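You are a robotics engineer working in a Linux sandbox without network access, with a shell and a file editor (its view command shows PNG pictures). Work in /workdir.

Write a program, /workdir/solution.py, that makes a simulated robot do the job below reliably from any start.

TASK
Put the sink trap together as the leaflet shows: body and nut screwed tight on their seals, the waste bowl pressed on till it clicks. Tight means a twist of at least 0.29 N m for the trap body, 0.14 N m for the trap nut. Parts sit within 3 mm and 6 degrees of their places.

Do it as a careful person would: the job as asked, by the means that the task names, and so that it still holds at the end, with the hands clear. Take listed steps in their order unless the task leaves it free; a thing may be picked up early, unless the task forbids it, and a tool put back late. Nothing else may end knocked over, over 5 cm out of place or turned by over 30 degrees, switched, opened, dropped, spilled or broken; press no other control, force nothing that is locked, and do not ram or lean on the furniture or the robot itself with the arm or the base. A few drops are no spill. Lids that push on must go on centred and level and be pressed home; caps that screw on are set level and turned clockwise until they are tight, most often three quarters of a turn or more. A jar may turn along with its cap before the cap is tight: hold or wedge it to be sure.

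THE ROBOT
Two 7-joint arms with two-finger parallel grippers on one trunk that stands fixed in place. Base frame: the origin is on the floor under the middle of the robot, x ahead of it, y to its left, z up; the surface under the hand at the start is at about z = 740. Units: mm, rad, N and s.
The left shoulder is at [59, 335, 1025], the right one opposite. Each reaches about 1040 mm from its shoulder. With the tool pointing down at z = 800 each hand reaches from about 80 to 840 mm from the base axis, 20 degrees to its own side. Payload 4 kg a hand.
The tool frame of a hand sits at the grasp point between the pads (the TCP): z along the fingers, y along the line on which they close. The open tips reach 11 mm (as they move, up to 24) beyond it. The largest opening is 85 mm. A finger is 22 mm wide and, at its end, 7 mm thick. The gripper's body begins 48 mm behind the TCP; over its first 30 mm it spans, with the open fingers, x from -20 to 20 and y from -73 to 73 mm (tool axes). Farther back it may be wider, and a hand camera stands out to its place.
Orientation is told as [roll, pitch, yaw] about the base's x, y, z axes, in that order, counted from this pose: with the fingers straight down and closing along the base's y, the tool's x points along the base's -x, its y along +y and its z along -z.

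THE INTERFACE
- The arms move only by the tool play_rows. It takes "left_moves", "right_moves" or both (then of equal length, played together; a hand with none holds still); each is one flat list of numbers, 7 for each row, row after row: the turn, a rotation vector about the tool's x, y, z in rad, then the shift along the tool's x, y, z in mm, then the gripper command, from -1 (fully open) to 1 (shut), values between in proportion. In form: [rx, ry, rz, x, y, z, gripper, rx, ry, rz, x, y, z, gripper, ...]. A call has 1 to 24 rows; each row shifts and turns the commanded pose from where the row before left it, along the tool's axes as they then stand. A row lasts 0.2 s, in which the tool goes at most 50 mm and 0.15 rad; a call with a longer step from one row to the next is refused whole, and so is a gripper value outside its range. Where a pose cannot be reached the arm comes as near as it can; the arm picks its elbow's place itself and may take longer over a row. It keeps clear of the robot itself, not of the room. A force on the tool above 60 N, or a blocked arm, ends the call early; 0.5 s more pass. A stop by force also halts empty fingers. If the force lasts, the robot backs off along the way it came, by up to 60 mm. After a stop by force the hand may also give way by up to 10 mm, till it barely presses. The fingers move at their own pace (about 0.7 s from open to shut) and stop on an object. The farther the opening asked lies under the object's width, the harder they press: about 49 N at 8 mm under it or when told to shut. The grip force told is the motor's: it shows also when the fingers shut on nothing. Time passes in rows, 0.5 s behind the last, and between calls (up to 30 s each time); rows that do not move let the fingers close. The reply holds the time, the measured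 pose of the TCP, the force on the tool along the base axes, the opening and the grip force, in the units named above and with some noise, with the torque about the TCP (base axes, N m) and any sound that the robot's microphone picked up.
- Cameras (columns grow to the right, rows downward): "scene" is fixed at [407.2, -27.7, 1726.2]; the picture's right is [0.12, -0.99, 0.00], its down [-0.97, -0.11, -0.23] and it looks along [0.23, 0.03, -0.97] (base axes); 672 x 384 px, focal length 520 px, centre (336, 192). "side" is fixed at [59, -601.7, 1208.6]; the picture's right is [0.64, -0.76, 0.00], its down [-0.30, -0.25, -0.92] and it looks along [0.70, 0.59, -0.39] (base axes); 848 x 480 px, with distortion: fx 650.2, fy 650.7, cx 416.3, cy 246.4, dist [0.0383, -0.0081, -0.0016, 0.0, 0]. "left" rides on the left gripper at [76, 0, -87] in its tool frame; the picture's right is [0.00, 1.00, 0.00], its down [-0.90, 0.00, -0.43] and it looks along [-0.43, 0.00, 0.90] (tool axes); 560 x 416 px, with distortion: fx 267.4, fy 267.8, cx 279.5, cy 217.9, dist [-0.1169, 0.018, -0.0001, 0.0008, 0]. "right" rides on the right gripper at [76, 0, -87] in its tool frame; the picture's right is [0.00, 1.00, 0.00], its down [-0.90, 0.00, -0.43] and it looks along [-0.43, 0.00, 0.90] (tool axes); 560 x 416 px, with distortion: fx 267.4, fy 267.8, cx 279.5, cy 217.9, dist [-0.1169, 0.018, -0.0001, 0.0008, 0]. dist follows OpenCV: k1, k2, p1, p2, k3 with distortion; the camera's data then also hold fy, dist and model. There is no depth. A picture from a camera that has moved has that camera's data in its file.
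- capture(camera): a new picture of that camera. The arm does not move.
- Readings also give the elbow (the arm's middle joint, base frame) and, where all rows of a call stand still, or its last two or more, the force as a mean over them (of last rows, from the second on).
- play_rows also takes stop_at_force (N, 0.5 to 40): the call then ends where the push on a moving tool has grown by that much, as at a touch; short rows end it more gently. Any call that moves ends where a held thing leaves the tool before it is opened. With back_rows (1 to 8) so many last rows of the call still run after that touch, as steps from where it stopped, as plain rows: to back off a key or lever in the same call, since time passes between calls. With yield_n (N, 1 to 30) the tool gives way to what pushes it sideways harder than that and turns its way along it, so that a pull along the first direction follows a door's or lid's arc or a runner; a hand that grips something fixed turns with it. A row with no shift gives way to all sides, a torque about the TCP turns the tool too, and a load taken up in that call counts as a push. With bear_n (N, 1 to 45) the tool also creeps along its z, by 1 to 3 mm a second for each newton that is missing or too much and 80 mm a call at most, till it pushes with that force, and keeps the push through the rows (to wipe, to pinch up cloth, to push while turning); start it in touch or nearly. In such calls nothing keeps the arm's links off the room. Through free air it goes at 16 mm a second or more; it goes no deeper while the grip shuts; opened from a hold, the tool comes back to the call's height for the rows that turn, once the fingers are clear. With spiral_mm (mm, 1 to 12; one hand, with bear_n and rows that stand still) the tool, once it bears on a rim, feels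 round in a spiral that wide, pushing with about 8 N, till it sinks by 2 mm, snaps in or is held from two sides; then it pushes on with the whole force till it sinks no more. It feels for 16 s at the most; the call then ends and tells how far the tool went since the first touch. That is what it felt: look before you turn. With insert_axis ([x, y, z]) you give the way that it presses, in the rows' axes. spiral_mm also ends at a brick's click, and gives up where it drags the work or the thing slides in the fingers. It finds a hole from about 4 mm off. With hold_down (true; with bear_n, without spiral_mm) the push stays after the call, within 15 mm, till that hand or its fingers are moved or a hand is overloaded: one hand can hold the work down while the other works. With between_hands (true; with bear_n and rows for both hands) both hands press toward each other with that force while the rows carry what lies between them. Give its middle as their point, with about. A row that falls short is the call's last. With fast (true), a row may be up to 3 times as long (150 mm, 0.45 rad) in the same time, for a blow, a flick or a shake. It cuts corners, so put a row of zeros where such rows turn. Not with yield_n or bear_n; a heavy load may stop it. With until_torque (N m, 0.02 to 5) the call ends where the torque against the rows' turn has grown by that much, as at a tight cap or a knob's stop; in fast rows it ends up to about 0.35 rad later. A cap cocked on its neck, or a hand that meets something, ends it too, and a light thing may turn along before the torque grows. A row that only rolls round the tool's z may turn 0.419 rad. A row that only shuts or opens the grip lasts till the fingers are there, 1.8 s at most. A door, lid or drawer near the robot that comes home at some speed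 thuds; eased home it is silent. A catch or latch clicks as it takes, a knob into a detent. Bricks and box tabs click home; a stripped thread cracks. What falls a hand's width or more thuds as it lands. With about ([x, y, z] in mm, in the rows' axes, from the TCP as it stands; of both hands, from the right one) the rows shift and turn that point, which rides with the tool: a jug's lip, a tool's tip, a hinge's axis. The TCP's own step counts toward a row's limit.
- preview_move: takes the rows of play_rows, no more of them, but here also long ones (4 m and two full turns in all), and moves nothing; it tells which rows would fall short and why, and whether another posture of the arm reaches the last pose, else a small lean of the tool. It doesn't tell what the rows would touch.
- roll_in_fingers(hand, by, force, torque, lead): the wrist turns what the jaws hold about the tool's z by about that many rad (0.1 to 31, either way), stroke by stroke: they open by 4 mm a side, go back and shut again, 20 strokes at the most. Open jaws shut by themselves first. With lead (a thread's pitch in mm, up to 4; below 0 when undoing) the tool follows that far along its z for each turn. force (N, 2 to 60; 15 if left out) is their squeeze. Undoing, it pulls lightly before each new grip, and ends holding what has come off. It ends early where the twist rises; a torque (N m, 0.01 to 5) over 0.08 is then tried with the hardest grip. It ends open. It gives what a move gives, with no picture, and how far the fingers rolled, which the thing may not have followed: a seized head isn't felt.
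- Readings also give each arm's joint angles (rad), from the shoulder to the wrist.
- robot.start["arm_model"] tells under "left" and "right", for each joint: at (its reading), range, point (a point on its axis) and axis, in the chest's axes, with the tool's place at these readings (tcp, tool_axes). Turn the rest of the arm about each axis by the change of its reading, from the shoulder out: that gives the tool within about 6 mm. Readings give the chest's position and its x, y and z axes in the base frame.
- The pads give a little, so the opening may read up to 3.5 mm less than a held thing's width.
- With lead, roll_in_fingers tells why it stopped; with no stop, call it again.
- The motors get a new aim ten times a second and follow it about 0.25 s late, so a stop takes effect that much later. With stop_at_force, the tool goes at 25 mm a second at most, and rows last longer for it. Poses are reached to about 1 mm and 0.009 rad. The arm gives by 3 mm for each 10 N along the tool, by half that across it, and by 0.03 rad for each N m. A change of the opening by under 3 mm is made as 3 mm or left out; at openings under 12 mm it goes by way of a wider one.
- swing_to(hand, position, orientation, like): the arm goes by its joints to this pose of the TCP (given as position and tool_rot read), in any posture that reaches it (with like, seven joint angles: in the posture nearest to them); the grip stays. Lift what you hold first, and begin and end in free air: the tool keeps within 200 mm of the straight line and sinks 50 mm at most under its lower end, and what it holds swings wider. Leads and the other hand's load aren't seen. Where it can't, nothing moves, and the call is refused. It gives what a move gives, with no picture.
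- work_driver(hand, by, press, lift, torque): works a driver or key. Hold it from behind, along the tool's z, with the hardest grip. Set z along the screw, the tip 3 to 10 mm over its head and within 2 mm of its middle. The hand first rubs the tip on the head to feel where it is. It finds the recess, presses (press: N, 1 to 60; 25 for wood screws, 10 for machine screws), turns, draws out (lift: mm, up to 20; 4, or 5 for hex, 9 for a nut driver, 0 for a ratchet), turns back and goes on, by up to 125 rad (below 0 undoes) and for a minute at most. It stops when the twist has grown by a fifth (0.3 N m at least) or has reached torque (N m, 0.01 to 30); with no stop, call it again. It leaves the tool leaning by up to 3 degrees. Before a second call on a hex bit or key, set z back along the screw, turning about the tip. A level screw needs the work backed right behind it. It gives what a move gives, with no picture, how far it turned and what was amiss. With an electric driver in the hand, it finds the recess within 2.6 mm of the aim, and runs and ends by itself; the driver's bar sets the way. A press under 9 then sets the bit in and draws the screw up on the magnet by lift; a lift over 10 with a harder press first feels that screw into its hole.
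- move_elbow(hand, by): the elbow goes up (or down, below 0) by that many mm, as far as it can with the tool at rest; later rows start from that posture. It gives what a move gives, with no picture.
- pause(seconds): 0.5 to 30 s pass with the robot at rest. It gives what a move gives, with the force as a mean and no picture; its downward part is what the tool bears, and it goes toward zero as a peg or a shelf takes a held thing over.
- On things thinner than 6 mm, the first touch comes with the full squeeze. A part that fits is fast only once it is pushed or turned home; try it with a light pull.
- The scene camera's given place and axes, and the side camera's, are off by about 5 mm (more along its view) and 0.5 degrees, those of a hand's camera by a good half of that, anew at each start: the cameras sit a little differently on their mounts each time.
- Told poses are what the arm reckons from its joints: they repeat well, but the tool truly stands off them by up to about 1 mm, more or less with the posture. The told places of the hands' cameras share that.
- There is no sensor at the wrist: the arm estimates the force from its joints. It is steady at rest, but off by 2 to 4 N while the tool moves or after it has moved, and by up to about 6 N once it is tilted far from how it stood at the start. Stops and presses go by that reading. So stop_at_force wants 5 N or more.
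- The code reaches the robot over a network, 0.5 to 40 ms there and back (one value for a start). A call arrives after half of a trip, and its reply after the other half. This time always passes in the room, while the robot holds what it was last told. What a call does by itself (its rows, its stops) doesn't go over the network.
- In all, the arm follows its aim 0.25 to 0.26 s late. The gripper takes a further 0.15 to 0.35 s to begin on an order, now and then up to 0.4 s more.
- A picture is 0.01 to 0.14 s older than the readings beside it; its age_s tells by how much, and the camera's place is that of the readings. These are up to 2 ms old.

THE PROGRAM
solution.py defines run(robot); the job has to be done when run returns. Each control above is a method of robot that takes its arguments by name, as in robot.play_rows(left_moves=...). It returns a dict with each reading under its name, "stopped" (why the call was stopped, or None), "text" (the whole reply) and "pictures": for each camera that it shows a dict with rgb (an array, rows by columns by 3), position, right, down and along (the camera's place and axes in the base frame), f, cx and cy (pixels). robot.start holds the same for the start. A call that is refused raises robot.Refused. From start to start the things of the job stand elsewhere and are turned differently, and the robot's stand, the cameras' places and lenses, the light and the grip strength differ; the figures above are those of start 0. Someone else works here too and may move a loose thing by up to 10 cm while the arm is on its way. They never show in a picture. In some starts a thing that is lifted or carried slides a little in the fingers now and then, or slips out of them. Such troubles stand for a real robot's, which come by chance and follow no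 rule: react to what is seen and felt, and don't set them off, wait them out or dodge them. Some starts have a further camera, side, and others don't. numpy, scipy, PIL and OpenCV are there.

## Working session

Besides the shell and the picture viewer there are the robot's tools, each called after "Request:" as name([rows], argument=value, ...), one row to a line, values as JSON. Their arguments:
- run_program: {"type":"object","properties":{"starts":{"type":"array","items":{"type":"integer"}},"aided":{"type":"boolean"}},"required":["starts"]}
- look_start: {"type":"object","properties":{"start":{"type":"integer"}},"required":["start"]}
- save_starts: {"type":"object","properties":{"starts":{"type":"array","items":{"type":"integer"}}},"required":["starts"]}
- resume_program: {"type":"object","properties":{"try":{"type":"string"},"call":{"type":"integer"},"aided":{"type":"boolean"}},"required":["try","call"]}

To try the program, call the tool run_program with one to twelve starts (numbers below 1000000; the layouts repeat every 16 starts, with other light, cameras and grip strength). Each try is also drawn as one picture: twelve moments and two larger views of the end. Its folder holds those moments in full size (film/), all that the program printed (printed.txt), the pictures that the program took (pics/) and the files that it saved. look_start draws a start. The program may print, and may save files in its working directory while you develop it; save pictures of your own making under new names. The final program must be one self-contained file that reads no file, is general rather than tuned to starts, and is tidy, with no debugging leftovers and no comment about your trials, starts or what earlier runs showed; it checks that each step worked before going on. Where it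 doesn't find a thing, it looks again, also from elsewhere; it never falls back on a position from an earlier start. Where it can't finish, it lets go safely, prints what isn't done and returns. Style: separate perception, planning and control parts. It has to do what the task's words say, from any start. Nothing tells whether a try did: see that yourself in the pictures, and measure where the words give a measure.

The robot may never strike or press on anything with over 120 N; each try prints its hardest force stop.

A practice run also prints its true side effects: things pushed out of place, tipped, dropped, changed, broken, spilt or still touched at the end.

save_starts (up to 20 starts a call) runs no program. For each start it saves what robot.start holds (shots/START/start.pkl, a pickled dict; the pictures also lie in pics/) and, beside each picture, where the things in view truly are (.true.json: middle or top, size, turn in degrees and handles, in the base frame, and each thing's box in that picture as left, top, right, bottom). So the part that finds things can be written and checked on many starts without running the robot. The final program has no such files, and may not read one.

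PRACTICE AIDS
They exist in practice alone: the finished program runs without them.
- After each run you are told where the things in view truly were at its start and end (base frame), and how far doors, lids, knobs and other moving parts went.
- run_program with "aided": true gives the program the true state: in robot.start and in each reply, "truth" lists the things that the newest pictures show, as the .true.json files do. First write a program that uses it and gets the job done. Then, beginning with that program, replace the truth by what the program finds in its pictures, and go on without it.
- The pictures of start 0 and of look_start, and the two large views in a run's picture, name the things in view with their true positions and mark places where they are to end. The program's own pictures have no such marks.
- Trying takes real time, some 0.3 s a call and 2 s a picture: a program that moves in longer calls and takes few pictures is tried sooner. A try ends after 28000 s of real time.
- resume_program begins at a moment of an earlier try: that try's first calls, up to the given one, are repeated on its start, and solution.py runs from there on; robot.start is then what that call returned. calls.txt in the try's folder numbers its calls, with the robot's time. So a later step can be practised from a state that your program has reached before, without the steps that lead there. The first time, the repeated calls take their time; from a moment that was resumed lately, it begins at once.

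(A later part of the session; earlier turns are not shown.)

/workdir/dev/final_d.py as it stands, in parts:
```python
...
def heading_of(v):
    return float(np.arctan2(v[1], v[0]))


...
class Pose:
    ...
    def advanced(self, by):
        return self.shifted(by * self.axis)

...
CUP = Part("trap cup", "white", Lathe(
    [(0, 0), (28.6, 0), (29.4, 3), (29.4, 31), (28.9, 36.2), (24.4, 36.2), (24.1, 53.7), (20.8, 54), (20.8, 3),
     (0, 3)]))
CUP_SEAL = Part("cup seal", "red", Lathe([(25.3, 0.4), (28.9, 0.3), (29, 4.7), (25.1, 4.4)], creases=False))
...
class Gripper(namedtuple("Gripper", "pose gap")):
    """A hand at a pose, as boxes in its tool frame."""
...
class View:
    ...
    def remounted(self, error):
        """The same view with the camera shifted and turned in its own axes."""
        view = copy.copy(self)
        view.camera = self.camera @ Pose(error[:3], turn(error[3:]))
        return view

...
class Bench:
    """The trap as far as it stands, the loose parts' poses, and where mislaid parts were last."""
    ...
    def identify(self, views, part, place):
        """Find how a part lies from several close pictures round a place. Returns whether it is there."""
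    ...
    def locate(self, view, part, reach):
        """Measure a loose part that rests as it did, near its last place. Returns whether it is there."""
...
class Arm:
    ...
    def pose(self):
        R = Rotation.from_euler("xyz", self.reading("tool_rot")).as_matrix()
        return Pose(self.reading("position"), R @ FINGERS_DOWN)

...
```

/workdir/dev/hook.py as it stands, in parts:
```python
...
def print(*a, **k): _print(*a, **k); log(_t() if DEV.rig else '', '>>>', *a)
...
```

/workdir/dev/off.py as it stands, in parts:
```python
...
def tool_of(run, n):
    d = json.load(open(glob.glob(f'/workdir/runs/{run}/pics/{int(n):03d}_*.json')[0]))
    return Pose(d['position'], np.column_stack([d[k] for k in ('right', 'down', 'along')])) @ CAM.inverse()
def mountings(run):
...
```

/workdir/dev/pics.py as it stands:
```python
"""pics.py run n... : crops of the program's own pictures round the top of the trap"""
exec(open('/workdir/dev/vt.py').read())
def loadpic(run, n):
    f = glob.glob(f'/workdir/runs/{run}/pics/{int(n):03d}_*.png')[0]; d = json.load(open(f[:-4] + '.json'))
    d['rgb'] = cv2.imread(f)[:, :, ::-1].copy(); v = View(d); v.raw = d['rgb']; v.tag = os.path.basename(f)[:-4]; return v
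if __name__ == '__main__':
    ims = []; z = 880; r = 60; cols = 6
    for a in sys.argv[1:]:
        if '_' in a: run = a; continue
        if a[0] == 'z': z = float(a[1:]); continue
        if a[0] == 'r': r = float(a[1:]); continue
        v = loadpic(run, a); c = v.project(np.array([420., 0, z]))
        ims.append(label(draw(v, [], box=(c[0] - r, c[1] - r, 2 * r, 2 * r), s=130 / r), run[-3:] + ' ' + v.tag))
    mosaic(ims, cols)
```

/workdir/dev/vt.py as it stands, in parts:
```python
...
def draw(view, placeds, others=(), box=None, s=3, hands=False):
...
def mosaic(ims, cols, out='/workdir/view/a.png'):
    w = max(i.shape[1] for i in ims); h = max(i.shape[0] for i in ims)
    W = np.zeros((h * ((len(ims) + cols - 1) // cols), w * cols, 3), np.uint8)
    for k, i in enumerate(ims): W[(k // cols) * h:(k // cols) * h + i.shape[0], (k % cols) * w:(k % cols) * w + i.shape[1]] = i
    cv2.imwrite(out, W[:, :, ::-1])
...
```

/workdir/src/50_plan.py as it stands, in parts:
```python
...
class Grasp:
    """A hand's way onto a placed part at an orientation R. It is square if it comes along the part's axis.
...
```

View /workdir/dev/out.png

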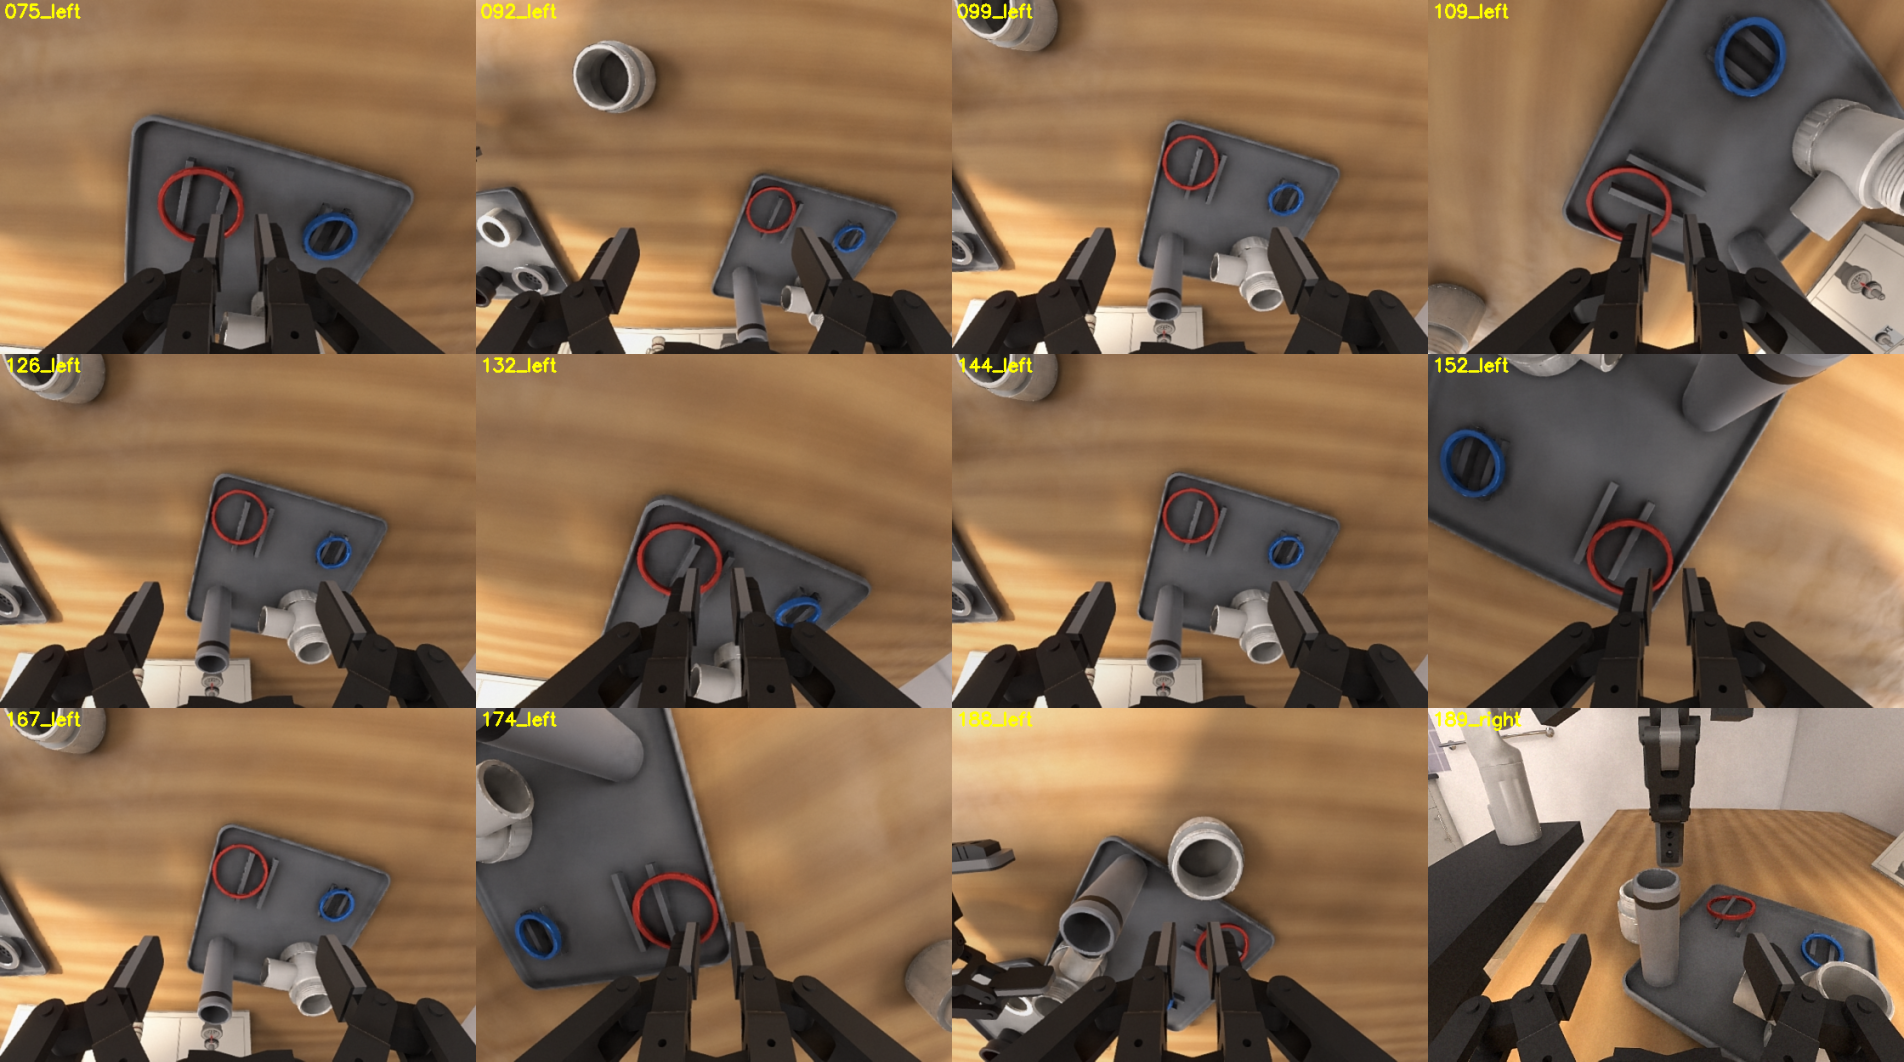

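```bash
cd /workdir; cat src/35_find.py; cat dev/vt.py
```

```text
# ======================================================================================
# Perception: finding and measuring parts
# ======================================================================================

Sighting = namedtuple("Sighting", "placed score")
NO_SHIFT = np.zeros((1, 3))


def spun(placed, angle):
    return Placed(placed.part, placed.pose.turned(angle * placed.pose.axis))


def nudged(placed, x, frame):
    """The part shifted by x[:3] and tipped by x[3:5] in a frame, and spun by x[5] about its axis."""
    pose = spun(placed, x[5]).pose.turned(frame.R @ [x[3], x[4], 0.0], frame.p)
    return Placed(placed.part, pose.shifted(frame.R @ x[:3]))


def spin_freedom(part):
    return 0.2 if part.has_spout else 1e-4


def rate(views, placed, others):
    """A sighting of a placed part, scored by its edges and its tone."""
    edges = support(views, placed, others)
    return Sighting(placed, edges * ramp(tone_match(views, placed, others), 0.15, 0.55))


def fit(views, things, sigma, others=(), reaches=(4, 3, 2, 2)):
    """Sightings of the parts that things(x) places, with x and the cameras' places fitted."""
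    count = len(sigma)

    def cameras(x):
        return [view.remounted([*shift, 0, 0, 0]) for view, shift in zip(views, x[count:].reshape(-1, 3))]

    def with_others(x):
        placed = things(x[:count])
        return [(one, [*others, *(rest for rest in placed if rest is not one)]) for one in placed]

    sigma = [*sigma, *np.repeat([view.slack for view in views], 3)]
    x = refine(lambda x: [(view, *thing) for view in cameras(x) for thing in with_others(x)], sigma, reaches)
    return [rate(cameras(x), *thing) for thing in with_others(x)]


def best_of(views, guesses, shifts, others=(), penalty=0.0):
    """The best fitting of several guesses at each of many shifts; later guesses pay a penalty each."""
    best, best_score = None, -np.inf
    for rank, guess in enumerate(guesses):
        scores = scan(views, guess, shifts, others) - penalty * rank
        if scores.max() > best_score:
            best, best_score = guess.shifted(shifts[np.argmax(scores)]), scores.max()
    return best


def with_spout_found(views, placed, others=()):
    if not placed.part.has_spout:
        return placed
    spout = Placed(Part("spout", "any", *spout_pieces(placed.part)), placed.pose)
    angles = np.linspace(-np.pi, np.pi, 60, endpoint=False)
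    scores = [scan(views, spun(spout, angle), NO_SHIFT, others)[0] for angle in angles]
    return spun(placed, angles[np.argmax(scores)])


def spout_pieces(part):
    """The piece that carries the spout and the spout, which is all that shows how the part is turned."""
    index = next(i for i, (_, pose) in enumerate(part.pieces) if pose.tilt > 1)
    return part.pieces[0][0], part.pieces[max(index - 1, 1):index + 1]


def measure(views, guess, others=(), lift=3.0):
    """Fit a resting part: free on its support and within about lift of its height."""
    frame = Pose(guess.pose.p)
    sigma = [4, 4, lift, 1e-4, 1e-4, spin_freedom(guess.part)]
    return fit(views, lambda x: [nudged(guess, x, frame)], sigma, others)[0]


def find_near(views, guess, others=(), reach=15.0, lift=3.0, turned=True):
    """A sighting of a resting part within reach of a guess; unless turned, it points about as guessed."""
    rough = best_of(views, [guess], grid([reach, 0, 0], [0, reach, 0], step=1.5), others)
    return measure(views, with_spout_found(views, rough, others) if turned else rough, others, lift)


def find_leaning(views, guess, others=()):
    """A sighting of a part near a guess that may be off in its tilt, or be end for end."""
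    shifts = grid([6, 0, 0], [0, 6, 0], [0, 0, 6], step=2.0) + 2 * UP
    starts = [guess] if guess.part in SEALS else [guess, guess.turned(np.pi * guess.pose.R[:, 0])]
    sightings = []
    for start in starts:
        tipped = [start.turned(start.pose.R @ level(k * np.pi / 4) * tilt) for tilt in (0.12, 0.3) for k in range(8)]
        rough = with_spout_found(views, best_of(views, [start, *tipped], shifts, others, penalty=0.001), others)
        frame, sigma = Pose(rough.middle, rough.pose.R), [3, 3, 3, 0.08, 0.08, spin_freedom(guess.part)]
        sightings += fit(views, lambda x: [nudged(rough, x, frame)], sigma, others)
    return max(sightings, key=lambda sighting: sighting.score)


def overlaps(part, middles, others):
    """Which of these middles would put the part inside one of the others; a seal may lie anywhere."""
    inside = np.zeros(len(middles), bool)
    for other in () if part in SEALS else others:
        inside |= np.linalg.norm((middles - other.middle)[:, :2], axis=1) < 0.8 * other.part.radius + 0.5 * part.radius
    return inside


def peaks_in_cell(views, models, shifts, others):
    """For each placed model, its best score over the shifts and the model so shifted."""
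    part, peaks = models[0].part, []
    shifts = shifts[~overlaps(part, models[0].middle + shifts, others)]
    for model in models if len(shifts) else ():
        probes = model.skin[::max(1, len(part.skin) // 30)] + shifts[:, None]
        tones = np.mean([sample(view.likeness(part.tone), view.project(probes)).mean(axis=(1, 2)) for view in views], 0)
        likely = tones > 0.3
        if likely.any():
            blur = 1.5 if len(models) < 3 else 2.2
            scores = scan(views, model, shifts[likely], blur=blur, stride=2) * ramp(tones[likely], 0.1, 0.6)
            peaks.append((scores.max(), model.shifted(shifts[likely][np.argmax(scores)]), views))
    return peaks


def search(views, models, bounds, others=(), keep=6, cell=20.0):
    """Sightings, best first, of a part that rests like one of the models within bounds (x0, x1, y0, y1)."""
    shifts, peaks = grid([cell, 0, 0], [0, cell, 0], step=2.0), []
    for x in np.arange(bounds[0] + cell, bounds[1] + cell, 2 * cell):
        for y in np.arange(bounds[2] + cell, bounds[3] + cell, 2 * cell):
            here = [model.shifted([x, y, 0]) for model in models]
            probes = here[0].skin[::max(1, len(here[0].part.skin) // 30)]
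            seeing = [view for view in views if view.shows(probes, others).mean() > 0.6]
            seeing = sorted(seeing, key=lambda view: np.linalg.norm(view.camera.p - here[0].middle))[:2]
            peaks += peaks_in_cell(seeing, here, shifts, others) if seeing else []
    chosen, sightings = [], []
    for _, placed, seeing in sorted(peaks, key=lambda peak: -peak[0]):
        if len(chosen) < keep and not any(alike(placed, earlier) for earlier in chosen):
            chosen.append(placed)
            sightings.append(sharpen(seeing, placed, others))
    return sorted(sightings, key=lambda sighting: -sighting.score)


def alike(a, b):
    return np.linalg.norm(a.middle - b.middle) < 14 and abs(a.pose.axis @ b.pose.axis) > 0.85


def sharpen(views, rough, others):
    """A sighting from a rough find; it counts for less the more of it other things hide."""
    if rough.pose.tilt < 0.1:
        sighting = measure(views, with_spout_found(views, rough, others), others)
    else:
        sighting = find_leaning(views, rough, others)
    free = np.mean([view.shows(sighting.placed.skin, others).mean() for view in views])
    return Sighting(sighting.placed, sighting.score * ramp(free, 0.1, 0.7))


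def rough_in_hand(views, held, tool, others=()):
    """Where a held part roughly is, given that it may have slid or swung between the pads."""
    pads = tool.advanced(10.0)
    guesses = [nudged(held, [0, 0, 0, 0, swing, 0], pads) for swing in (0, 0.08, -0.08, 0.18, -0.18, 0.3, -0.3)]
    shifts = grid(6 * tool.R[:, 0], 8 * tool.axis, step=1.0) + 5 * tool.axis
    return best_of(views, guesses, shifts, others, penalty=0.008)


def in_hand_freedom(part):
    """How far a part may be off in the tool's axes; the pads keep only tall walls from rolling."""
    return [2.0, 0.6, 2.0, 0.04 if part in (*SEALS, STRAINER) else 0.008, 0.04, spin_freedom(part)]


def find_trap_and_load(views, trap, held, tool):
    """Sightings of the trap and of the part held over it, from one fit so that they agree."""
    trap, pads = best_of(views, [trap], grid([8, 0, 0], [0, 8, 0], step=1.0), [held]), tool.advanced(10.0)
    sigma = [3, 3, 0.4, 1e-4, 1e-4, spin_freedom(trap.part)] + in_hand_freedom(held.part)

    def fitted_from(start):
        return fit(views, lambda x: [nudged(trap, x[:6], Pose(trap.pose.p)), nudged(start, x[6:], pads)], sigma)

    stayed, slid = fitted_from(held), fitted_from(rough_in_hand(views, held, tool, [trap]))
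    return slid if slid[1].score > stayed[1].score + 0.03 else stayed


def find_trap_and_rider(views, trap, part, askew=False):
    """Sightings of the trap and of a part that sits on it: on its axis, or else askew.

    The part counts as absent if the trap's edges that it ought to hide show better than its own.
    """
    trap = best_of(views, [trap], grid([8, 0, 0], [0, 8, 0], step=1.0))
    seated = Placed(part, trap.pose.raised(SEAT[part]))
    guesses, shifts = [seated], np.outer(np.arange(-1.0, trap.part.height - SEAT[part] + 6), UP)
    if askew or part in SEALS:
        tilts = (0.1, 0.2, 0.34, 0.5, 0.68) if part in SEALS else (0.1, 0.2, 0.34)
        guesses += [seated.turned(tilt * level(k * np.pi / 4)) for tilt in tilts for k in range(8)]
    if askew:
        shifts = (shifts[::2, None] + grid([8, 0, 0], [0, 8, 0], step=2.0)).reshape(-1, 3)
    rider = best_of(views, guesses, shifts, [trap], penalty=0.001)
    rider = with_spout_found(views, rider, [trap])
    play, lean = (1.5, 0.08) if askew or part in SEALS else (0.5, 0.02)
    sigma = [3, 3, 0.4, 1e-4, 1e-4, spin_freedom(trap.part), play, play, 3, lean, lean, spin_freedom(part)]

    def things(x):
        return [nudged(trap, x[:6], Pose(trap.pose.p)), nudged(rider, x[6:] + [*x[:3], 0, 0, 0], Pose(rider.middle))]

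    trap_seen, rider_seen = fit(views, things, sigma)
    absent = support(views, trap_seen.placed, behind=rider_seen.placed) > rider_seen.score
    return trap_seen, Sighting(rider_seen.placed, 0.0) if absent else rider_seen


def calibrate(views, cup):
    """How a hand's camera sits on its mount, from its views of the standing cup from several sides.

    The shift is first solved from where each view alone puts the cup, then all is fitted together.
    """
    shifts = grid([14, 0, 0], [0, 14, 0], [0, 0, 12], step=1.2)
    apparent = np.ravel([measure([view], best_of([view], [cup], shifts)).placed.pose.p - cup.pose.p for view in views])
    effects = np.vstack([np.hstack([-view.camera.R, np.eye(3)[:, :2]]) for view in views])
    rough = np.linalg.lstsq(effects, apparent, rcond=None)[0]
    start = np.concatenate([rough[:3], np.zeros(3), rough[3:], apparent - effects @ rough])

    def scene(change):
        x = start + change
        return [(view.remounted(x[:6]), cup.shifted([x[6], x[7], 0] + shift), ())
                for view, shift in zip(views, x[8:].reshape(-1, 3))]

    change = refine(scene, [2.5] * 3 + [0.005] * 3 + [3.0] * 2 + [0.3] * 3 * len(views), (5, 4, 3, 2, 2))
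    return (start + change)[:6], min(support([view], placed) for view, placed, _ in scene(change))
import sys, glob, pickle, json, time, os
src = ''.join(open(f).read() for f in sorted(glob.glob('/workdir/src/[0-9]*.py')))
exec(compile(src, 'sol', 'exec'))
np.set_printoptions(suppress=True, linewidth=200, precision=2)
BY = {p.name: p for p in PARTS}
def load013(f):
    d = pickle.load(open(f, 'rb'))
    v = View(d['pic'], [Gripper(Pose(d['p'], d['R']), d['gap'])]); v.raw = d['pic']['rgb']
    return v, d['truth']
def rep_hands(rep):
    return [Gripper(Pose(rep[h + '_position'], Rotation.from_euler('xyz', rep[h + '_tool_rot']).as_matrix() @ FINGERS_DOWN), rep[h + '_finger_gap']) for h in ('left', 'right')]
def truth_pose(t):
    c = np.array(t['centre'], float); yaw = np.radians(t['yaw']); part = BY[t['name']]
    z = t['foot_top_z'][0]
    if part is BODY: c -= 13.5 * level(yaw)
    return Placed(part, upright(c[0], c[1], z, yaw))
def draw(view, placeds, others=(), box=None, s=3, hands=False):
    im = np.clip(getattr(view, 'raw', view.rgb), 0, 255).astype(np.uint8)
    if box is None:
        uv = np.concatenate([view.project(p.skin) for p in placeds]); c = (uv.min(0) + uv.max(0)) / 2; r = (uv.max(0) - uv.min(0)).max() / 2 + 15
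        box = (c[0] - r, c[1] - r, 2 * r, 2 * r); s = s / (2 * r) if s > 20 else s
    x0, y0, w, h = box
    M = np.array([[s, 0, -x0 * s], [0, s, -y0 * s]], float)
    im = cv2.warpAffine(im, M, (int(round(w * s)), int(round(h * s))), flags=cv2.INTER_CUBIC)
    for p in placeds:
        e = view.edges(p, [o for o in [*others, *placeds] if o is not p])
        if not len(e.local): continue
        uv = view.project(p.pose.to_world(e.local))
        off, cert = view.find_edges(p.part.tone, uv, e.normals, 2)
        for q, o, c, wt in zip(uv, off, cert, e.weights):
            q = (q - [x0, y0]) * s
            col = (0, 255, 0) if c * np.exp(-(o / 1.2) ** 2) > 0.4 else (255, 0, 255)
            cv2.circle(im, (int(q[0] * 16), int(q[1] * 16)), 20 if wt > 0.45 else 12, col, -1, cv2.LINE_AA, 4)
    if hands:
        for g in view.hands:
            for lo, hi in g.boxes(False):
                for a in range(3):
                    for i in (0, 1):
                        for j in (0, 1):
                            P = np.zeros((12, 3)); P[:, a] = np.linspace(lo[a], hi[a], 12); P[:, (a + 1) % 3] = (lo, hi)[i][(a + 1) % 3]; P[:, (a + 2) % 3] = (lo, hi)[j][(a + 2) % 3]
                            P = g.pose.to_world(P); P = P[view.camera.to_local(P)[:, 2] > 15]
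                            if len(P) > 1: cv2.polylines(im, [((view.project(P) - [x0, y0]) * s).astype(np.int32)], False, (0, 255, 255), 1)
    return im
def mosaic(ims, cols, out='/workdir/view/a.png'):
    w = max(i.shape[1] for i in ims); h = max(i.shape[0] for i in ims)
    W = np.zeros((h * ((len(ims) + cols - 1) // cols), w * cols, 3), np.uint8)
    for k, i in enumerate(ims): W[(k // cols) * h:(k // cols) * h + i.shape[0], (k % cols) * w:(k % cols) * w + i.shape[1]] = i
    cv2.imwrite(out, W[:, :, ::-1])
def label(im, text):
    cv2.putText(im, text, (3, 14), 0, 0.45, (0, 0, 0), 3, cv2.LINE_AA); cv2.putText(im, text, (3, 14), 0, 0.45, (255, 255, 0), 1, cv2.LINE_AA); return im
def loadv(f):
    d = pickle.load(open(f, 'rb'))
    rgb = cv2.imdecode(d['rgb'], cv2.IMREAD_UNCHANGED); p, R = d['camera']
    pic = dict(position=p, right=R[:, 0], down=R[:, 1], along=R[:, 2], f=d['focal'][0], fy=d['focal'][1], cx=d['centre'][0], cy=d['centre'][1], dist=d['dist'], rgb=rgb)
    v = View(pic, [Gripper(Pose(a, b), g) for a, b, g in d['hands']], d['slack']); v.raw = rgb; v.truth = d['truth']; v.tag = os.path.basename(f)[1:-4]
    return v
def loadfits(run):
    out = []; f = open(f'{run}/fits.pkl', 'rb')
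    while True:
        try: name, tags, S = pickle.load(f)
        except EOFError: return out
        out.append((name, tags, [Sighting(Placed(BY[n] if isinstance(n, str) else assembly(tuple(BY[q] for q in n)), Pose(p, R)), s) for (n, p, R), s in S]))
def _dec(x):
    if isinstance(x, tuple) and x[0] == 'Placed': return Placed(BY[x[1]] if isinstance(x[1], str) else assembly(tuple(BY[q] for q in x[1])), Pose(x[2], x[3]))
    if isinstance(x, tuple) and x[0] == 'Pose': return Pose(x[1], x[2])
    if isinstance(x, tuple) and x[0] == 'Part': return BY[x[1]]
    if isinstance(x, list): return [_dec(q) for q in x]
    return x
def loadargs(run):
    out = []; f = open(f'{run}/args.pkl', 'rb')
    while True:
        try: name, tags, a, k = pickle.load(f)
        except EOFError: return out
        out.append((name, tags, _dec(a), {q: _dec(w) for q, w in k.items()}))
def terr(pl, truth):
    name = pl.part.name if pl.part.name != 'trap' else 'trap cup'
    t = truth.get(name)
    if not t: return np.full(3, np.nan), np.nan
    c = np.array(t['centre'], float); mid = pl.middle if pl.part.name != 'trap' else pl.pose.p + [0, 0, 27]
    if name == 'trap body': mid = pl.pose.to_world([13.5, 0, 37])
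    return mid - c, t['tilt']
```

```bash
cd /workdir; cat src/30_vision.py
```

```text
# ======================================================================================
# Perception: fitting the models to pictures
# ======================================================================================

WOOD = np.array([0.66, 0.52, 0.355])

Edges = namedtuple("Edges", "local normals weights")


def ramp(value, zero, one):
    return np.clip((value - zero) / (one - zero), 0, 1)


class View:
    """A picture, its camera (whose place may be off by about slack), and the hands in it."""

    def __init__(self, picture, hands=(), slack=2.0):
        self.camera = Pose(picture["position"], np.column_stack([picture[k] for k in ("right", "down", "along")]))
        self.focal = np.array([picture["f"], picture.get("fy", picture["f"])], float)
        self.centre = np.array([picture["cx"], picture["cy"]], float)
        self.distortion = picture.get("dist", [0.0] * 5)
        self.hands, self.slack = list(hands), slack
        self.rgb = cv2.GaussianBlur(np.asarray(picture["rgb"], np.float32), (0, 0), 0.7)
        self.fields = {}

    def remounted(self, error):
        """The same view with the camera shifted and turned in its own axes."""
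        view = copy.copy(self)
        view.camera = self.camera @ Pose(error[:3], turn(error[3:]))
        return view

    def project(self, points):
        local = self.camera.to_local(points)
        depth = np.maximum(local[..., 2], 1e-3)
        x, y = np.clip(local[..., 0] / depth, -2, 2), np.clip(local[..., 1] / depth, -2, 2)
        k1, k2, p1, p2, k3 = self.distortion
        r2 = x * x + y * y
        radial = 1 + r2 * (k1 + r2 * (k2 + r2 * k3))
        bent = np.stack([x * radial + 2 * p1 * x * y + p2 * (r2 + 2 * x * x),
                         y * radial + p1 * (r2 + 2 * y * y) + 2 * p2 * x * y], axis=-1)
        return self.centre + self.focal * bent

    def shows(self, points, others=()):
        """Which points lie in the picture and are hidden by neither a hand nor the other things."""
        uv = self.project(points)
        seen = np.all((uv > 4) & (uv < np.array(self.rgb.shape[1::-1]) - 5), axis=1)
        for thing in [*self.hands, *others]:
            if seen.any():
                seen[seen] = ~thing.hides(points[seen], self.camera.p)
        return seen

    def edges(self, placed, others=()):
        """The visible edge points of a placed part, with their outward normals in the picture."""
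        contour = placed.part.contour(placed.pose.to_local(self.camera.p))
        contour = select(contour, self.shows(placed.pose.to_world(contour.points), [placed, *others]))
        uv, along, out = (self.project(placed.pose.to_world(contour.points + step))
                          for step in (0, contour.tangents, contour.outward))
        along, out = along - uv, out - uv
        normals = unit(along[:, ::-1] * [1, -1])
        normals *= np.where(np.sum(normals * out, axis=1) < 0, -1, 1)[:, None]
        lengths = np.linalg.norm(along, axis=1)
        return Edges(contour.points, normals, contour.weights * lengths / lengths.max(initial=1e-9))

    def channels(self, tone):
        """The picture in which parts of this tone have their clearest edges."""
        if tone not in ("red", "blue"):
            return self.rgb
        if tone not in self.fields:
            r, g, b = cv2.split(self.rgb)
            excess = r - 2 * g + b if tone == "red" else b - r
            self.fields[tone] = np.maximum(excess, 0)[..., None]
        return self.fields[tone]

    def likeness(self, tone):
        """How well each pixel matches a tone, with the table's wood as the reference for the light."""
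        if "balanced" not in self.fields:
            pixels = self.rgb[::4, ::4].reshape(-1, 3)
            r, g, b = pixels.T
            wood = (r > 1.08 * g) & (r < 1.8 * g) & (g > 1.12 * b)
            light = np.median(pixels[wood], axis=0) / WOOD if wood.mean() > 0.05 else 2 * pixels.mean(axis=0)
            self.fields["balanced"] = self.rgb / light.astype(np.float32)
        if ("likeness", tone) not in self.fields:
            r, g, b = cv2.split(self.fields["balanced"] + 0.02)
            red, blue, bright = np.log(r / g), np.log(b / g), (r + g + b) / 3
            neutral = ramp(blue - red, -0.5, -0.35) * ramp(blue - red, 0.6, 0.4)
            self.fields["likeness", tone] = {
                "red": ramp(red + 0.5 * blue, 0.25, 0.5),
                "blue": ramp(blue - red, 0.3, 0.6),
                "black": ramp(bright, 0.3, 0.2),
                "white": neutral * ramp(bright, 0.33, 0.55),
                "grey": neutral * ramp(bright, 0.12, 0.25) * ramp(bright, 1.0, 0.7),
                "steel": neutral * ramp(bright, 0.12, 0.25),
                "any": ramp(blue - red, -0.55, -0.4)}[tone].astype(np.float32)
        return self.fields["likeness", tone]

    def contrast_floor(self):
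        """The slope per pixel that counts as a half-certain edge, by the local brightness."""
        if "floor" not in self.fields:
            self.fields["floor"] = 1.5 + 0.03 * cv2.blur(self.rgb.mean(axis=2), (5, 5))
        return self.fields["floor"]

    def orientation_field(self, tone, blur):
        """Edge certainty times the doubled edge direction, smoothed by this many pixels."""
        key = (tone if tone in ("red", "blue") else None, blur)
        if key not in self.fields:
            image = self.channels(tone)
            gx, gy = (cv2.Sobel(image, cv2.CV_32F, *d, scale=0.125).reshape(image.shape) for d in ((1, 0), (0, 1)))
            field = np.dstack([np.mean(gx * gx - gy * gy, axis=2), np.mean(2 * gx * gy, axis=2)])
            power = np.linalg.norm(field, axis=2) + (1.5 * self.contrast_floor()) ** 2
            self.fields[key] = cv2.GaussianBlur(field / power[..., None], (0, 0), blur)
        return self.fields[key]

    def find_edges(self, tone, uv, normals, reach):
        """For each point, the offset along its normal to the best edge, and that edge's certainty."""
        steps = np.arange(-reach - 1.0, reach + 1.01, 0.5)
        tangents = normals[:, ::-1] * [1, -1]
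        line = uv[:, None] + steps[:, None] * normals[:, None]
        profile = sum(sample(self.channels(tone), line + side * tangents[:, None]) for side in (-1, 0, 1)) / 3
        slope = profile[:, :-2] - profile[:, 2:]
        if tone in ("red", "blue"):
            slope = np.maximum(slope, 0)
        strength = np.sqrt(np.mean(slope ** 2, axis=2))
        left, mid, right = strength[:, :-2], strength[:, 1:-1], strength[:, 2:]
        offsets = steps[2:-2] + 0.25 * np.clip((right - left) / np.maximum(2 * mid - left - right, 1e-6), -1, 1)
        certainty = mid ** 2 / (mid ** 2 + sample(self.contrast_floor(), uv[:, None])[..., 0] ** 2)
        certainty *= (mid >= left) & (mid > right)
        best = np.argmax(certainty * mid ** 0.3 * np.exp(-0.5 * (offsets / reach) ** 2), axis=1)
        rows = np.arange(len(uv))
        return offsets[rows, best], certainty[rows, best]


def sample(image, uv):
    """Bilinear samples of an image at a two-dimensional array of pixel places."""
    values = cv2.remap(image, np.ascontiguousarray(uv, np.float32), None, cv2.INTER_LINEAR)
    return values.reshape(*uv.shape[:2], -1)


def refine(scene, sigma, reaches):
    """Adjust parameters until the models' edges lie on the pictures' edges.

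    scene(x) lists (view, placed part, other things) for the parameters x, which are held to zero
    with the spreads in sigma. Each round looks for edges within the next of the reaches, in pixels.
    """
    sigma = np.array(sigma, float)
    x = np.zeros(len(sigma))
    for reach in reaches:
        items = scene(x)
        edges = [view.edges(placed, others) for view, placed, others in items]

        def across(items):
            return np.concatenate([np.sum(view.project(placed.pose.to_world(e.local)) * e.normals, axis=1)
                                   for (view, placed, _), e in zip(items, edges)])

        hits = [view.find_edges(placed.part.tone, view.project(placed.pose.to_world(e.local)), e.normals, reach)
                for (view, placed, _), e in zip(items, edges) if len(e.local)]
        if not hits:
            break
        offsets, certainty = map(np.concatenate, zip(*hits))
        trust = certainty * np.concatenate([e.weights for e in edges])
        here = across(items)
        jacobian = np.column_stack([(across(scene(x + step)) - here) / step.sum() for step in np.diag(sigma * 1e-3)])
        step = np.zeros(len(x))
        for _ in range(6):
            weights = trust / (1 + ((offsets - jacobian @ step) / (0.3 * reach)) ** 2) ** 2
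            information = jacobian.T @ (weights[:, None] * jacobian) + np.diag(sigma ** -2.0)
            step = np.linalg.solve(information, jacobian.T @ (weights * offsets) - x / sigma ** 2)
        x += step
    return x


def support(views, placed, others=(), behind=None):
    """The share of a part's visible edges that the pictures confirm, or of those behind another thing."""
    confirmed = total = 0.0
    for view in views:
        edges = view.edges(placed, others)
        if behind is not None:
            edges = select(edges, behind.hides(placed.pose.to_world(edges.local), view.camera.p))
        if len(edges.local):
            uv = view.project(placed.pose.to_world(edges.local))
            offsets, certainty = view.find_edges(placed.part.tone, uv, edges.normals, 2)
            confirmed += np.sum(edges.weights * certainty * np.exp(-(offsets / 1.2) ** 2))
            total += np.sum(edges.weights)
    return confirmed / (total + 6.0)


def tone_match(views, placed, others=()):
    """How well the visible surface of a placed part matches the part's tone."""
    skin, values = placed.skin, [0.0]
    for view in views:
        points = skin[view.shows(skin, [placed, *others])]
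        if len(points):
            values.extend(sample(view.likeness(placed.part.tone), view.project(points)[None]).ravel())
    return float(np.mean(values))


def scan(views, placed, shifts, others=(), blur=1.2, stride=1):
    """How well the pictures' edges run along the part's, for each of many shifts of the part."""
    score, total = np.zeros(len(shifts)), 10.0 / stride
    for view in views:
        edges = select(view.edges(placed, others), slice(None, None, stride))
        if len(edges.local):
            uv = view.project(placed.pose.to_world(edges.local) + shifts[:, None])
            nx, ny = edges.normals.T
            wanted = np.column_stack([nx * nx - ny * ny, 2 * nx * ny]) * edges.weights[:, None]
            score += np.einsum("spk,pk->s", sample(view.orientation_field(placed.part.tone, blur), uv), wanted)
            total += edges.weights.sum()
    return score / total


def grid(*spans, step):
    """Shifts on a grid, each span being a vector that reaches from the middle to one end."""
    shifts = np.zeros((1, 3))
    for span in np.array(spans, float):
        count = int(round(np.linalg.norm(span) / step))
        line = np.outer(np.arange(-count, count + 1) / max(count, 1), span)
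        shifts = (shifts[:, None] + line).reshape(-1, 3)
    return shifts
```

```bash
cd /workdir; cat > dev/g1.py <<'E'
exec(open('/workdir/dev/off.py').read())
run = '092_start146'; M = mountings(run)
def V(n, gap):
    v = loadpic(run, n); v.hands = [Gripper(tool_of(run, n), gap)]; v.slack = 0.1; return v.remounted(M['left'])
ims = []
for trio, last in (((95, 97, 99), 109), ((122, 124, 126), 132), ((140, 142, 144), 152), ((163, 165, 167), 174)):
    b = Bench(); b.fitted = (CUP,)
    views = [V(n, 85) for n in trio]
    b.identify(views, CUP_SEAL, tool_of(run, trio[2]).p); p = b.loose[CUP_SEAL]
    print(trio, 'ring', p.pose.p, 'tilt', np.degrees(p.pose.tilt).round(1), 'axis to', np.degrees(heading_of(p.pose.axis)).round(), 'bottom', round(p.bottom, 1))
    v = V(last, 18); ok = b.locate(v, CUP_SEAL, 8); p = b.loose[CUP_SEAL]; T = tool_of(run, last)
    print('   last', ok, p.pose.p, np.degrees(p.pose.tilt).round(1), 'bottom', round(p.bottom, 1), 'tool', T.p, 'y to', np.degrees(heading_of(T.R[:, 1])).round(), 'lean', np.degrees(np.pi - T.tilt).round(1))
    g = Grasp(p, T.R); print('   square', g.square, 'tips at', g.pose.advanced(24.4).p)
    ims += [draw(views[2], [p], s=400), draw(v, [p], s=400)]
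mosaic(ims, 4, '/workdir/dev/out.png')
E
python3 dev/g1.py
```

```text
(95, 97, 99) ring [561.01 151.28 749.48] tilt 9.5 axis to 175.0 bottom 745.0
   last True [560.86 151.73 749.43] 9.5 bottom 745.0 tool [577.57 159.53 801.06] y to 17.0 lean 9.4
   square True tips at [585.33 159.13 754.22]
(122, 124, 126) ring [563.24 152.19 750.02] tilt 10.5 axis to -151.0 bottom 745.1
   last True [563.11 152.27 749.89] 10.5 bottom 744.9 tool [549.84 171.44 798.33] y to 102.0 lean 9.6
   square True tips at [557.62 177.58 752.28]
(140, 142, 144) ring [563.41 151.25 749.41] tilt 9.2 axis to 170.0 bottom 745.1
   last True [563.92 151.15 749.4 ] 9.2 bottom 745.1 tool [561.71 128.6  797.91] y to -76.0 lean 9.6
   square True tips at [570.22 126.02 752.27]
(163, 165, 167) ring [567.05 152.57 749.23] tilt 9.4 axis to -178.0 bottom 744.8
   last True [567.21 152.33 749.21] 9.4 bottom 744.8 tool [545.17 129.98 793.46] y to -121.0 lean 9.2
   square True tips at [553.78 130.07 747.85]
```

View /workdir/dev/out.png

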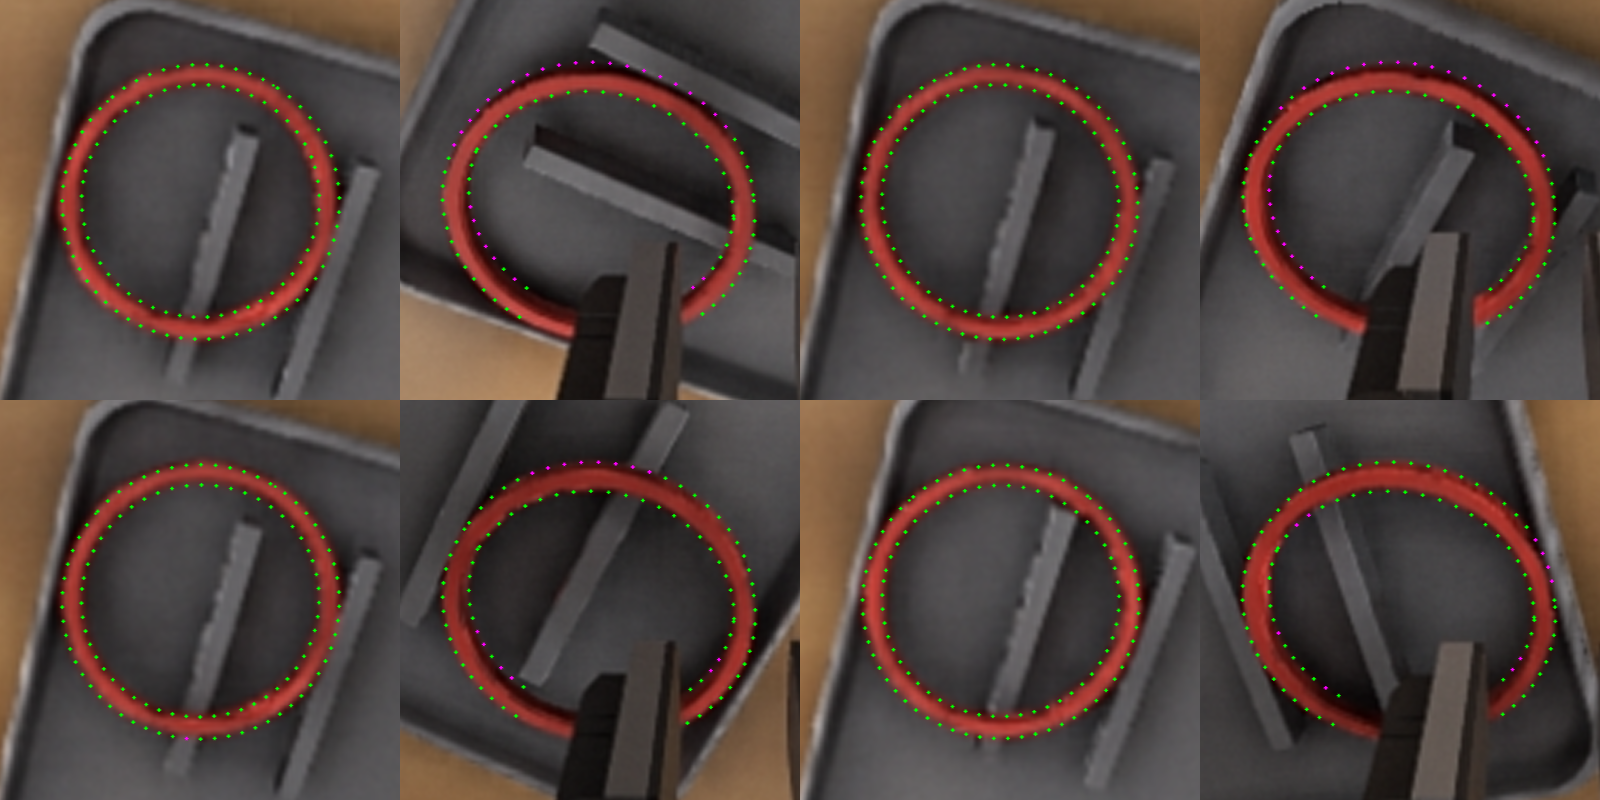

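```bash
cd /workdir; python3 - <<'E'
import cv2,numpy as np
ims=[]
for n in ['601_left','607_left','621_left','625_left','633_left']:
    im=cv2.imread(f'/workdir/runs/092_start146/pics/{n}.png'); cv2.putText(im,n,(5,20),0,0.7,(0,255,255),2); ims.append(im)
ims.append(cv2.resize(cv2.imread('/workdir/runs/092_start146/film/11_1136s.png'),(560,416)))
cv2.imwrite('/workdir/dev/out.png',np.vstack([np.hstack(ims[:3]),np.hstack(ims[3:])]))
E
awk '$1>=575' runs/092_start146/calls.txt | awk '{printf "%s:%s:%s ", $1,$2,substr($4,1,4)}'; python3 - <<'E'
exec(open('/workdir/dev/off.py').read())
for n in (607,621,623,625,633):
    T = tool_of('092_start146', n); print(n, T.p, 'z axis', T.axis, 'y to', np.degrees(heading_of(T.R[:,1])).round())
E
```

```text
575:1016.4:play 576:1021.4:play 577:1026.3:play 578:1031.2:play 579:1034.5:play 580:1034.5:capt 581:1035.3:play 582:1038.4:play 583:1039.1:play 584:1040.9:play 585:1042.5:play 586:1047.0:play 587:1050.7:play 588:1051.6:play 589:1057.9:play 590:1059.0:play 591:1060.7:play 592:1061.7:play 593:1062.8:play 594:1063.7:play 595:1064.4:play 596:1065.5:play 597:1070.2:play 598:1071.3:play 599:1072.2:play 600:1072.9:play 601:1073.8:play 602:1074.6:play 603:1075.5:play 604:1076.4:play 605:1077.1:play 606:1078.0:play 607:1078.7:play 608:1080.0:play 609:1081.0:play 610:1081.9:play 611:1082.6:play 612:1083.5:play 613:1084.2:play 614:1085.1:play 615:1086.0:play 616:1086.8:play 617:1087.7:play 618:1088.4:play 619:1089.3:play 620:1090.2:play 621:1090.9:play 622:1091.8:play 623:1092.5:play 624:1093.7:play 625:1094.6:play 626:1095.5:play 627:1096.2:play 628:1097.1:play 629:1097.8:play 630:1098.8:play 631:1099.7:play 632:1100.4:play 633:1101.3:play 634:1102.0:play 635:1103.0:play 636:1103.9:play 637:1104.6:play 638:1105.5:play 639:1106.2:play 640:1107.3:play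 641:1108.2:play 642:1109.1:play 643:1109.8:play 644:1110.7:play 645:1111.5:play 646:1112.4:play 647:1113.3:play 648:1114.0:play 649:1114.9:play 650:1115.6:play 651:1116.5:play 652:1117.5:play 653:1118.2:play 654:1119.1:play 655:1119.8:play 656:1120.9:play 657:1121.8:play 658:1122.7:play 659:1123.4:play 660:1124.3:play 661:1125.0:play 662:1126.0:play 663:1127.0:play 664:1127.7:play 665:1128.6:play 666:1129.3:play 667:1130.3:play 668:1131.3:play 669:1132.8:play 670:1133.7:play 671:1134.4:play 672:1135.5:play 673:1136.5:play 607 [418.2   -0.22 888.14] z axis [-0.  0. -1.] y to 90.0
621 [326.62 134.21 888.49] z axis [ 0.  0. -1.] y to 90.0
623 [326.83  -6.17 888.84] z axis [-0.  0. -1.] y to 90.0
625 [347.65  63.56 889.16] z axis [-0. -0. -1.] y to 90.0
633 [355.56  93.62 821.53] z axis [ 0.01 -0.64 -0.77] y to 23.0
```

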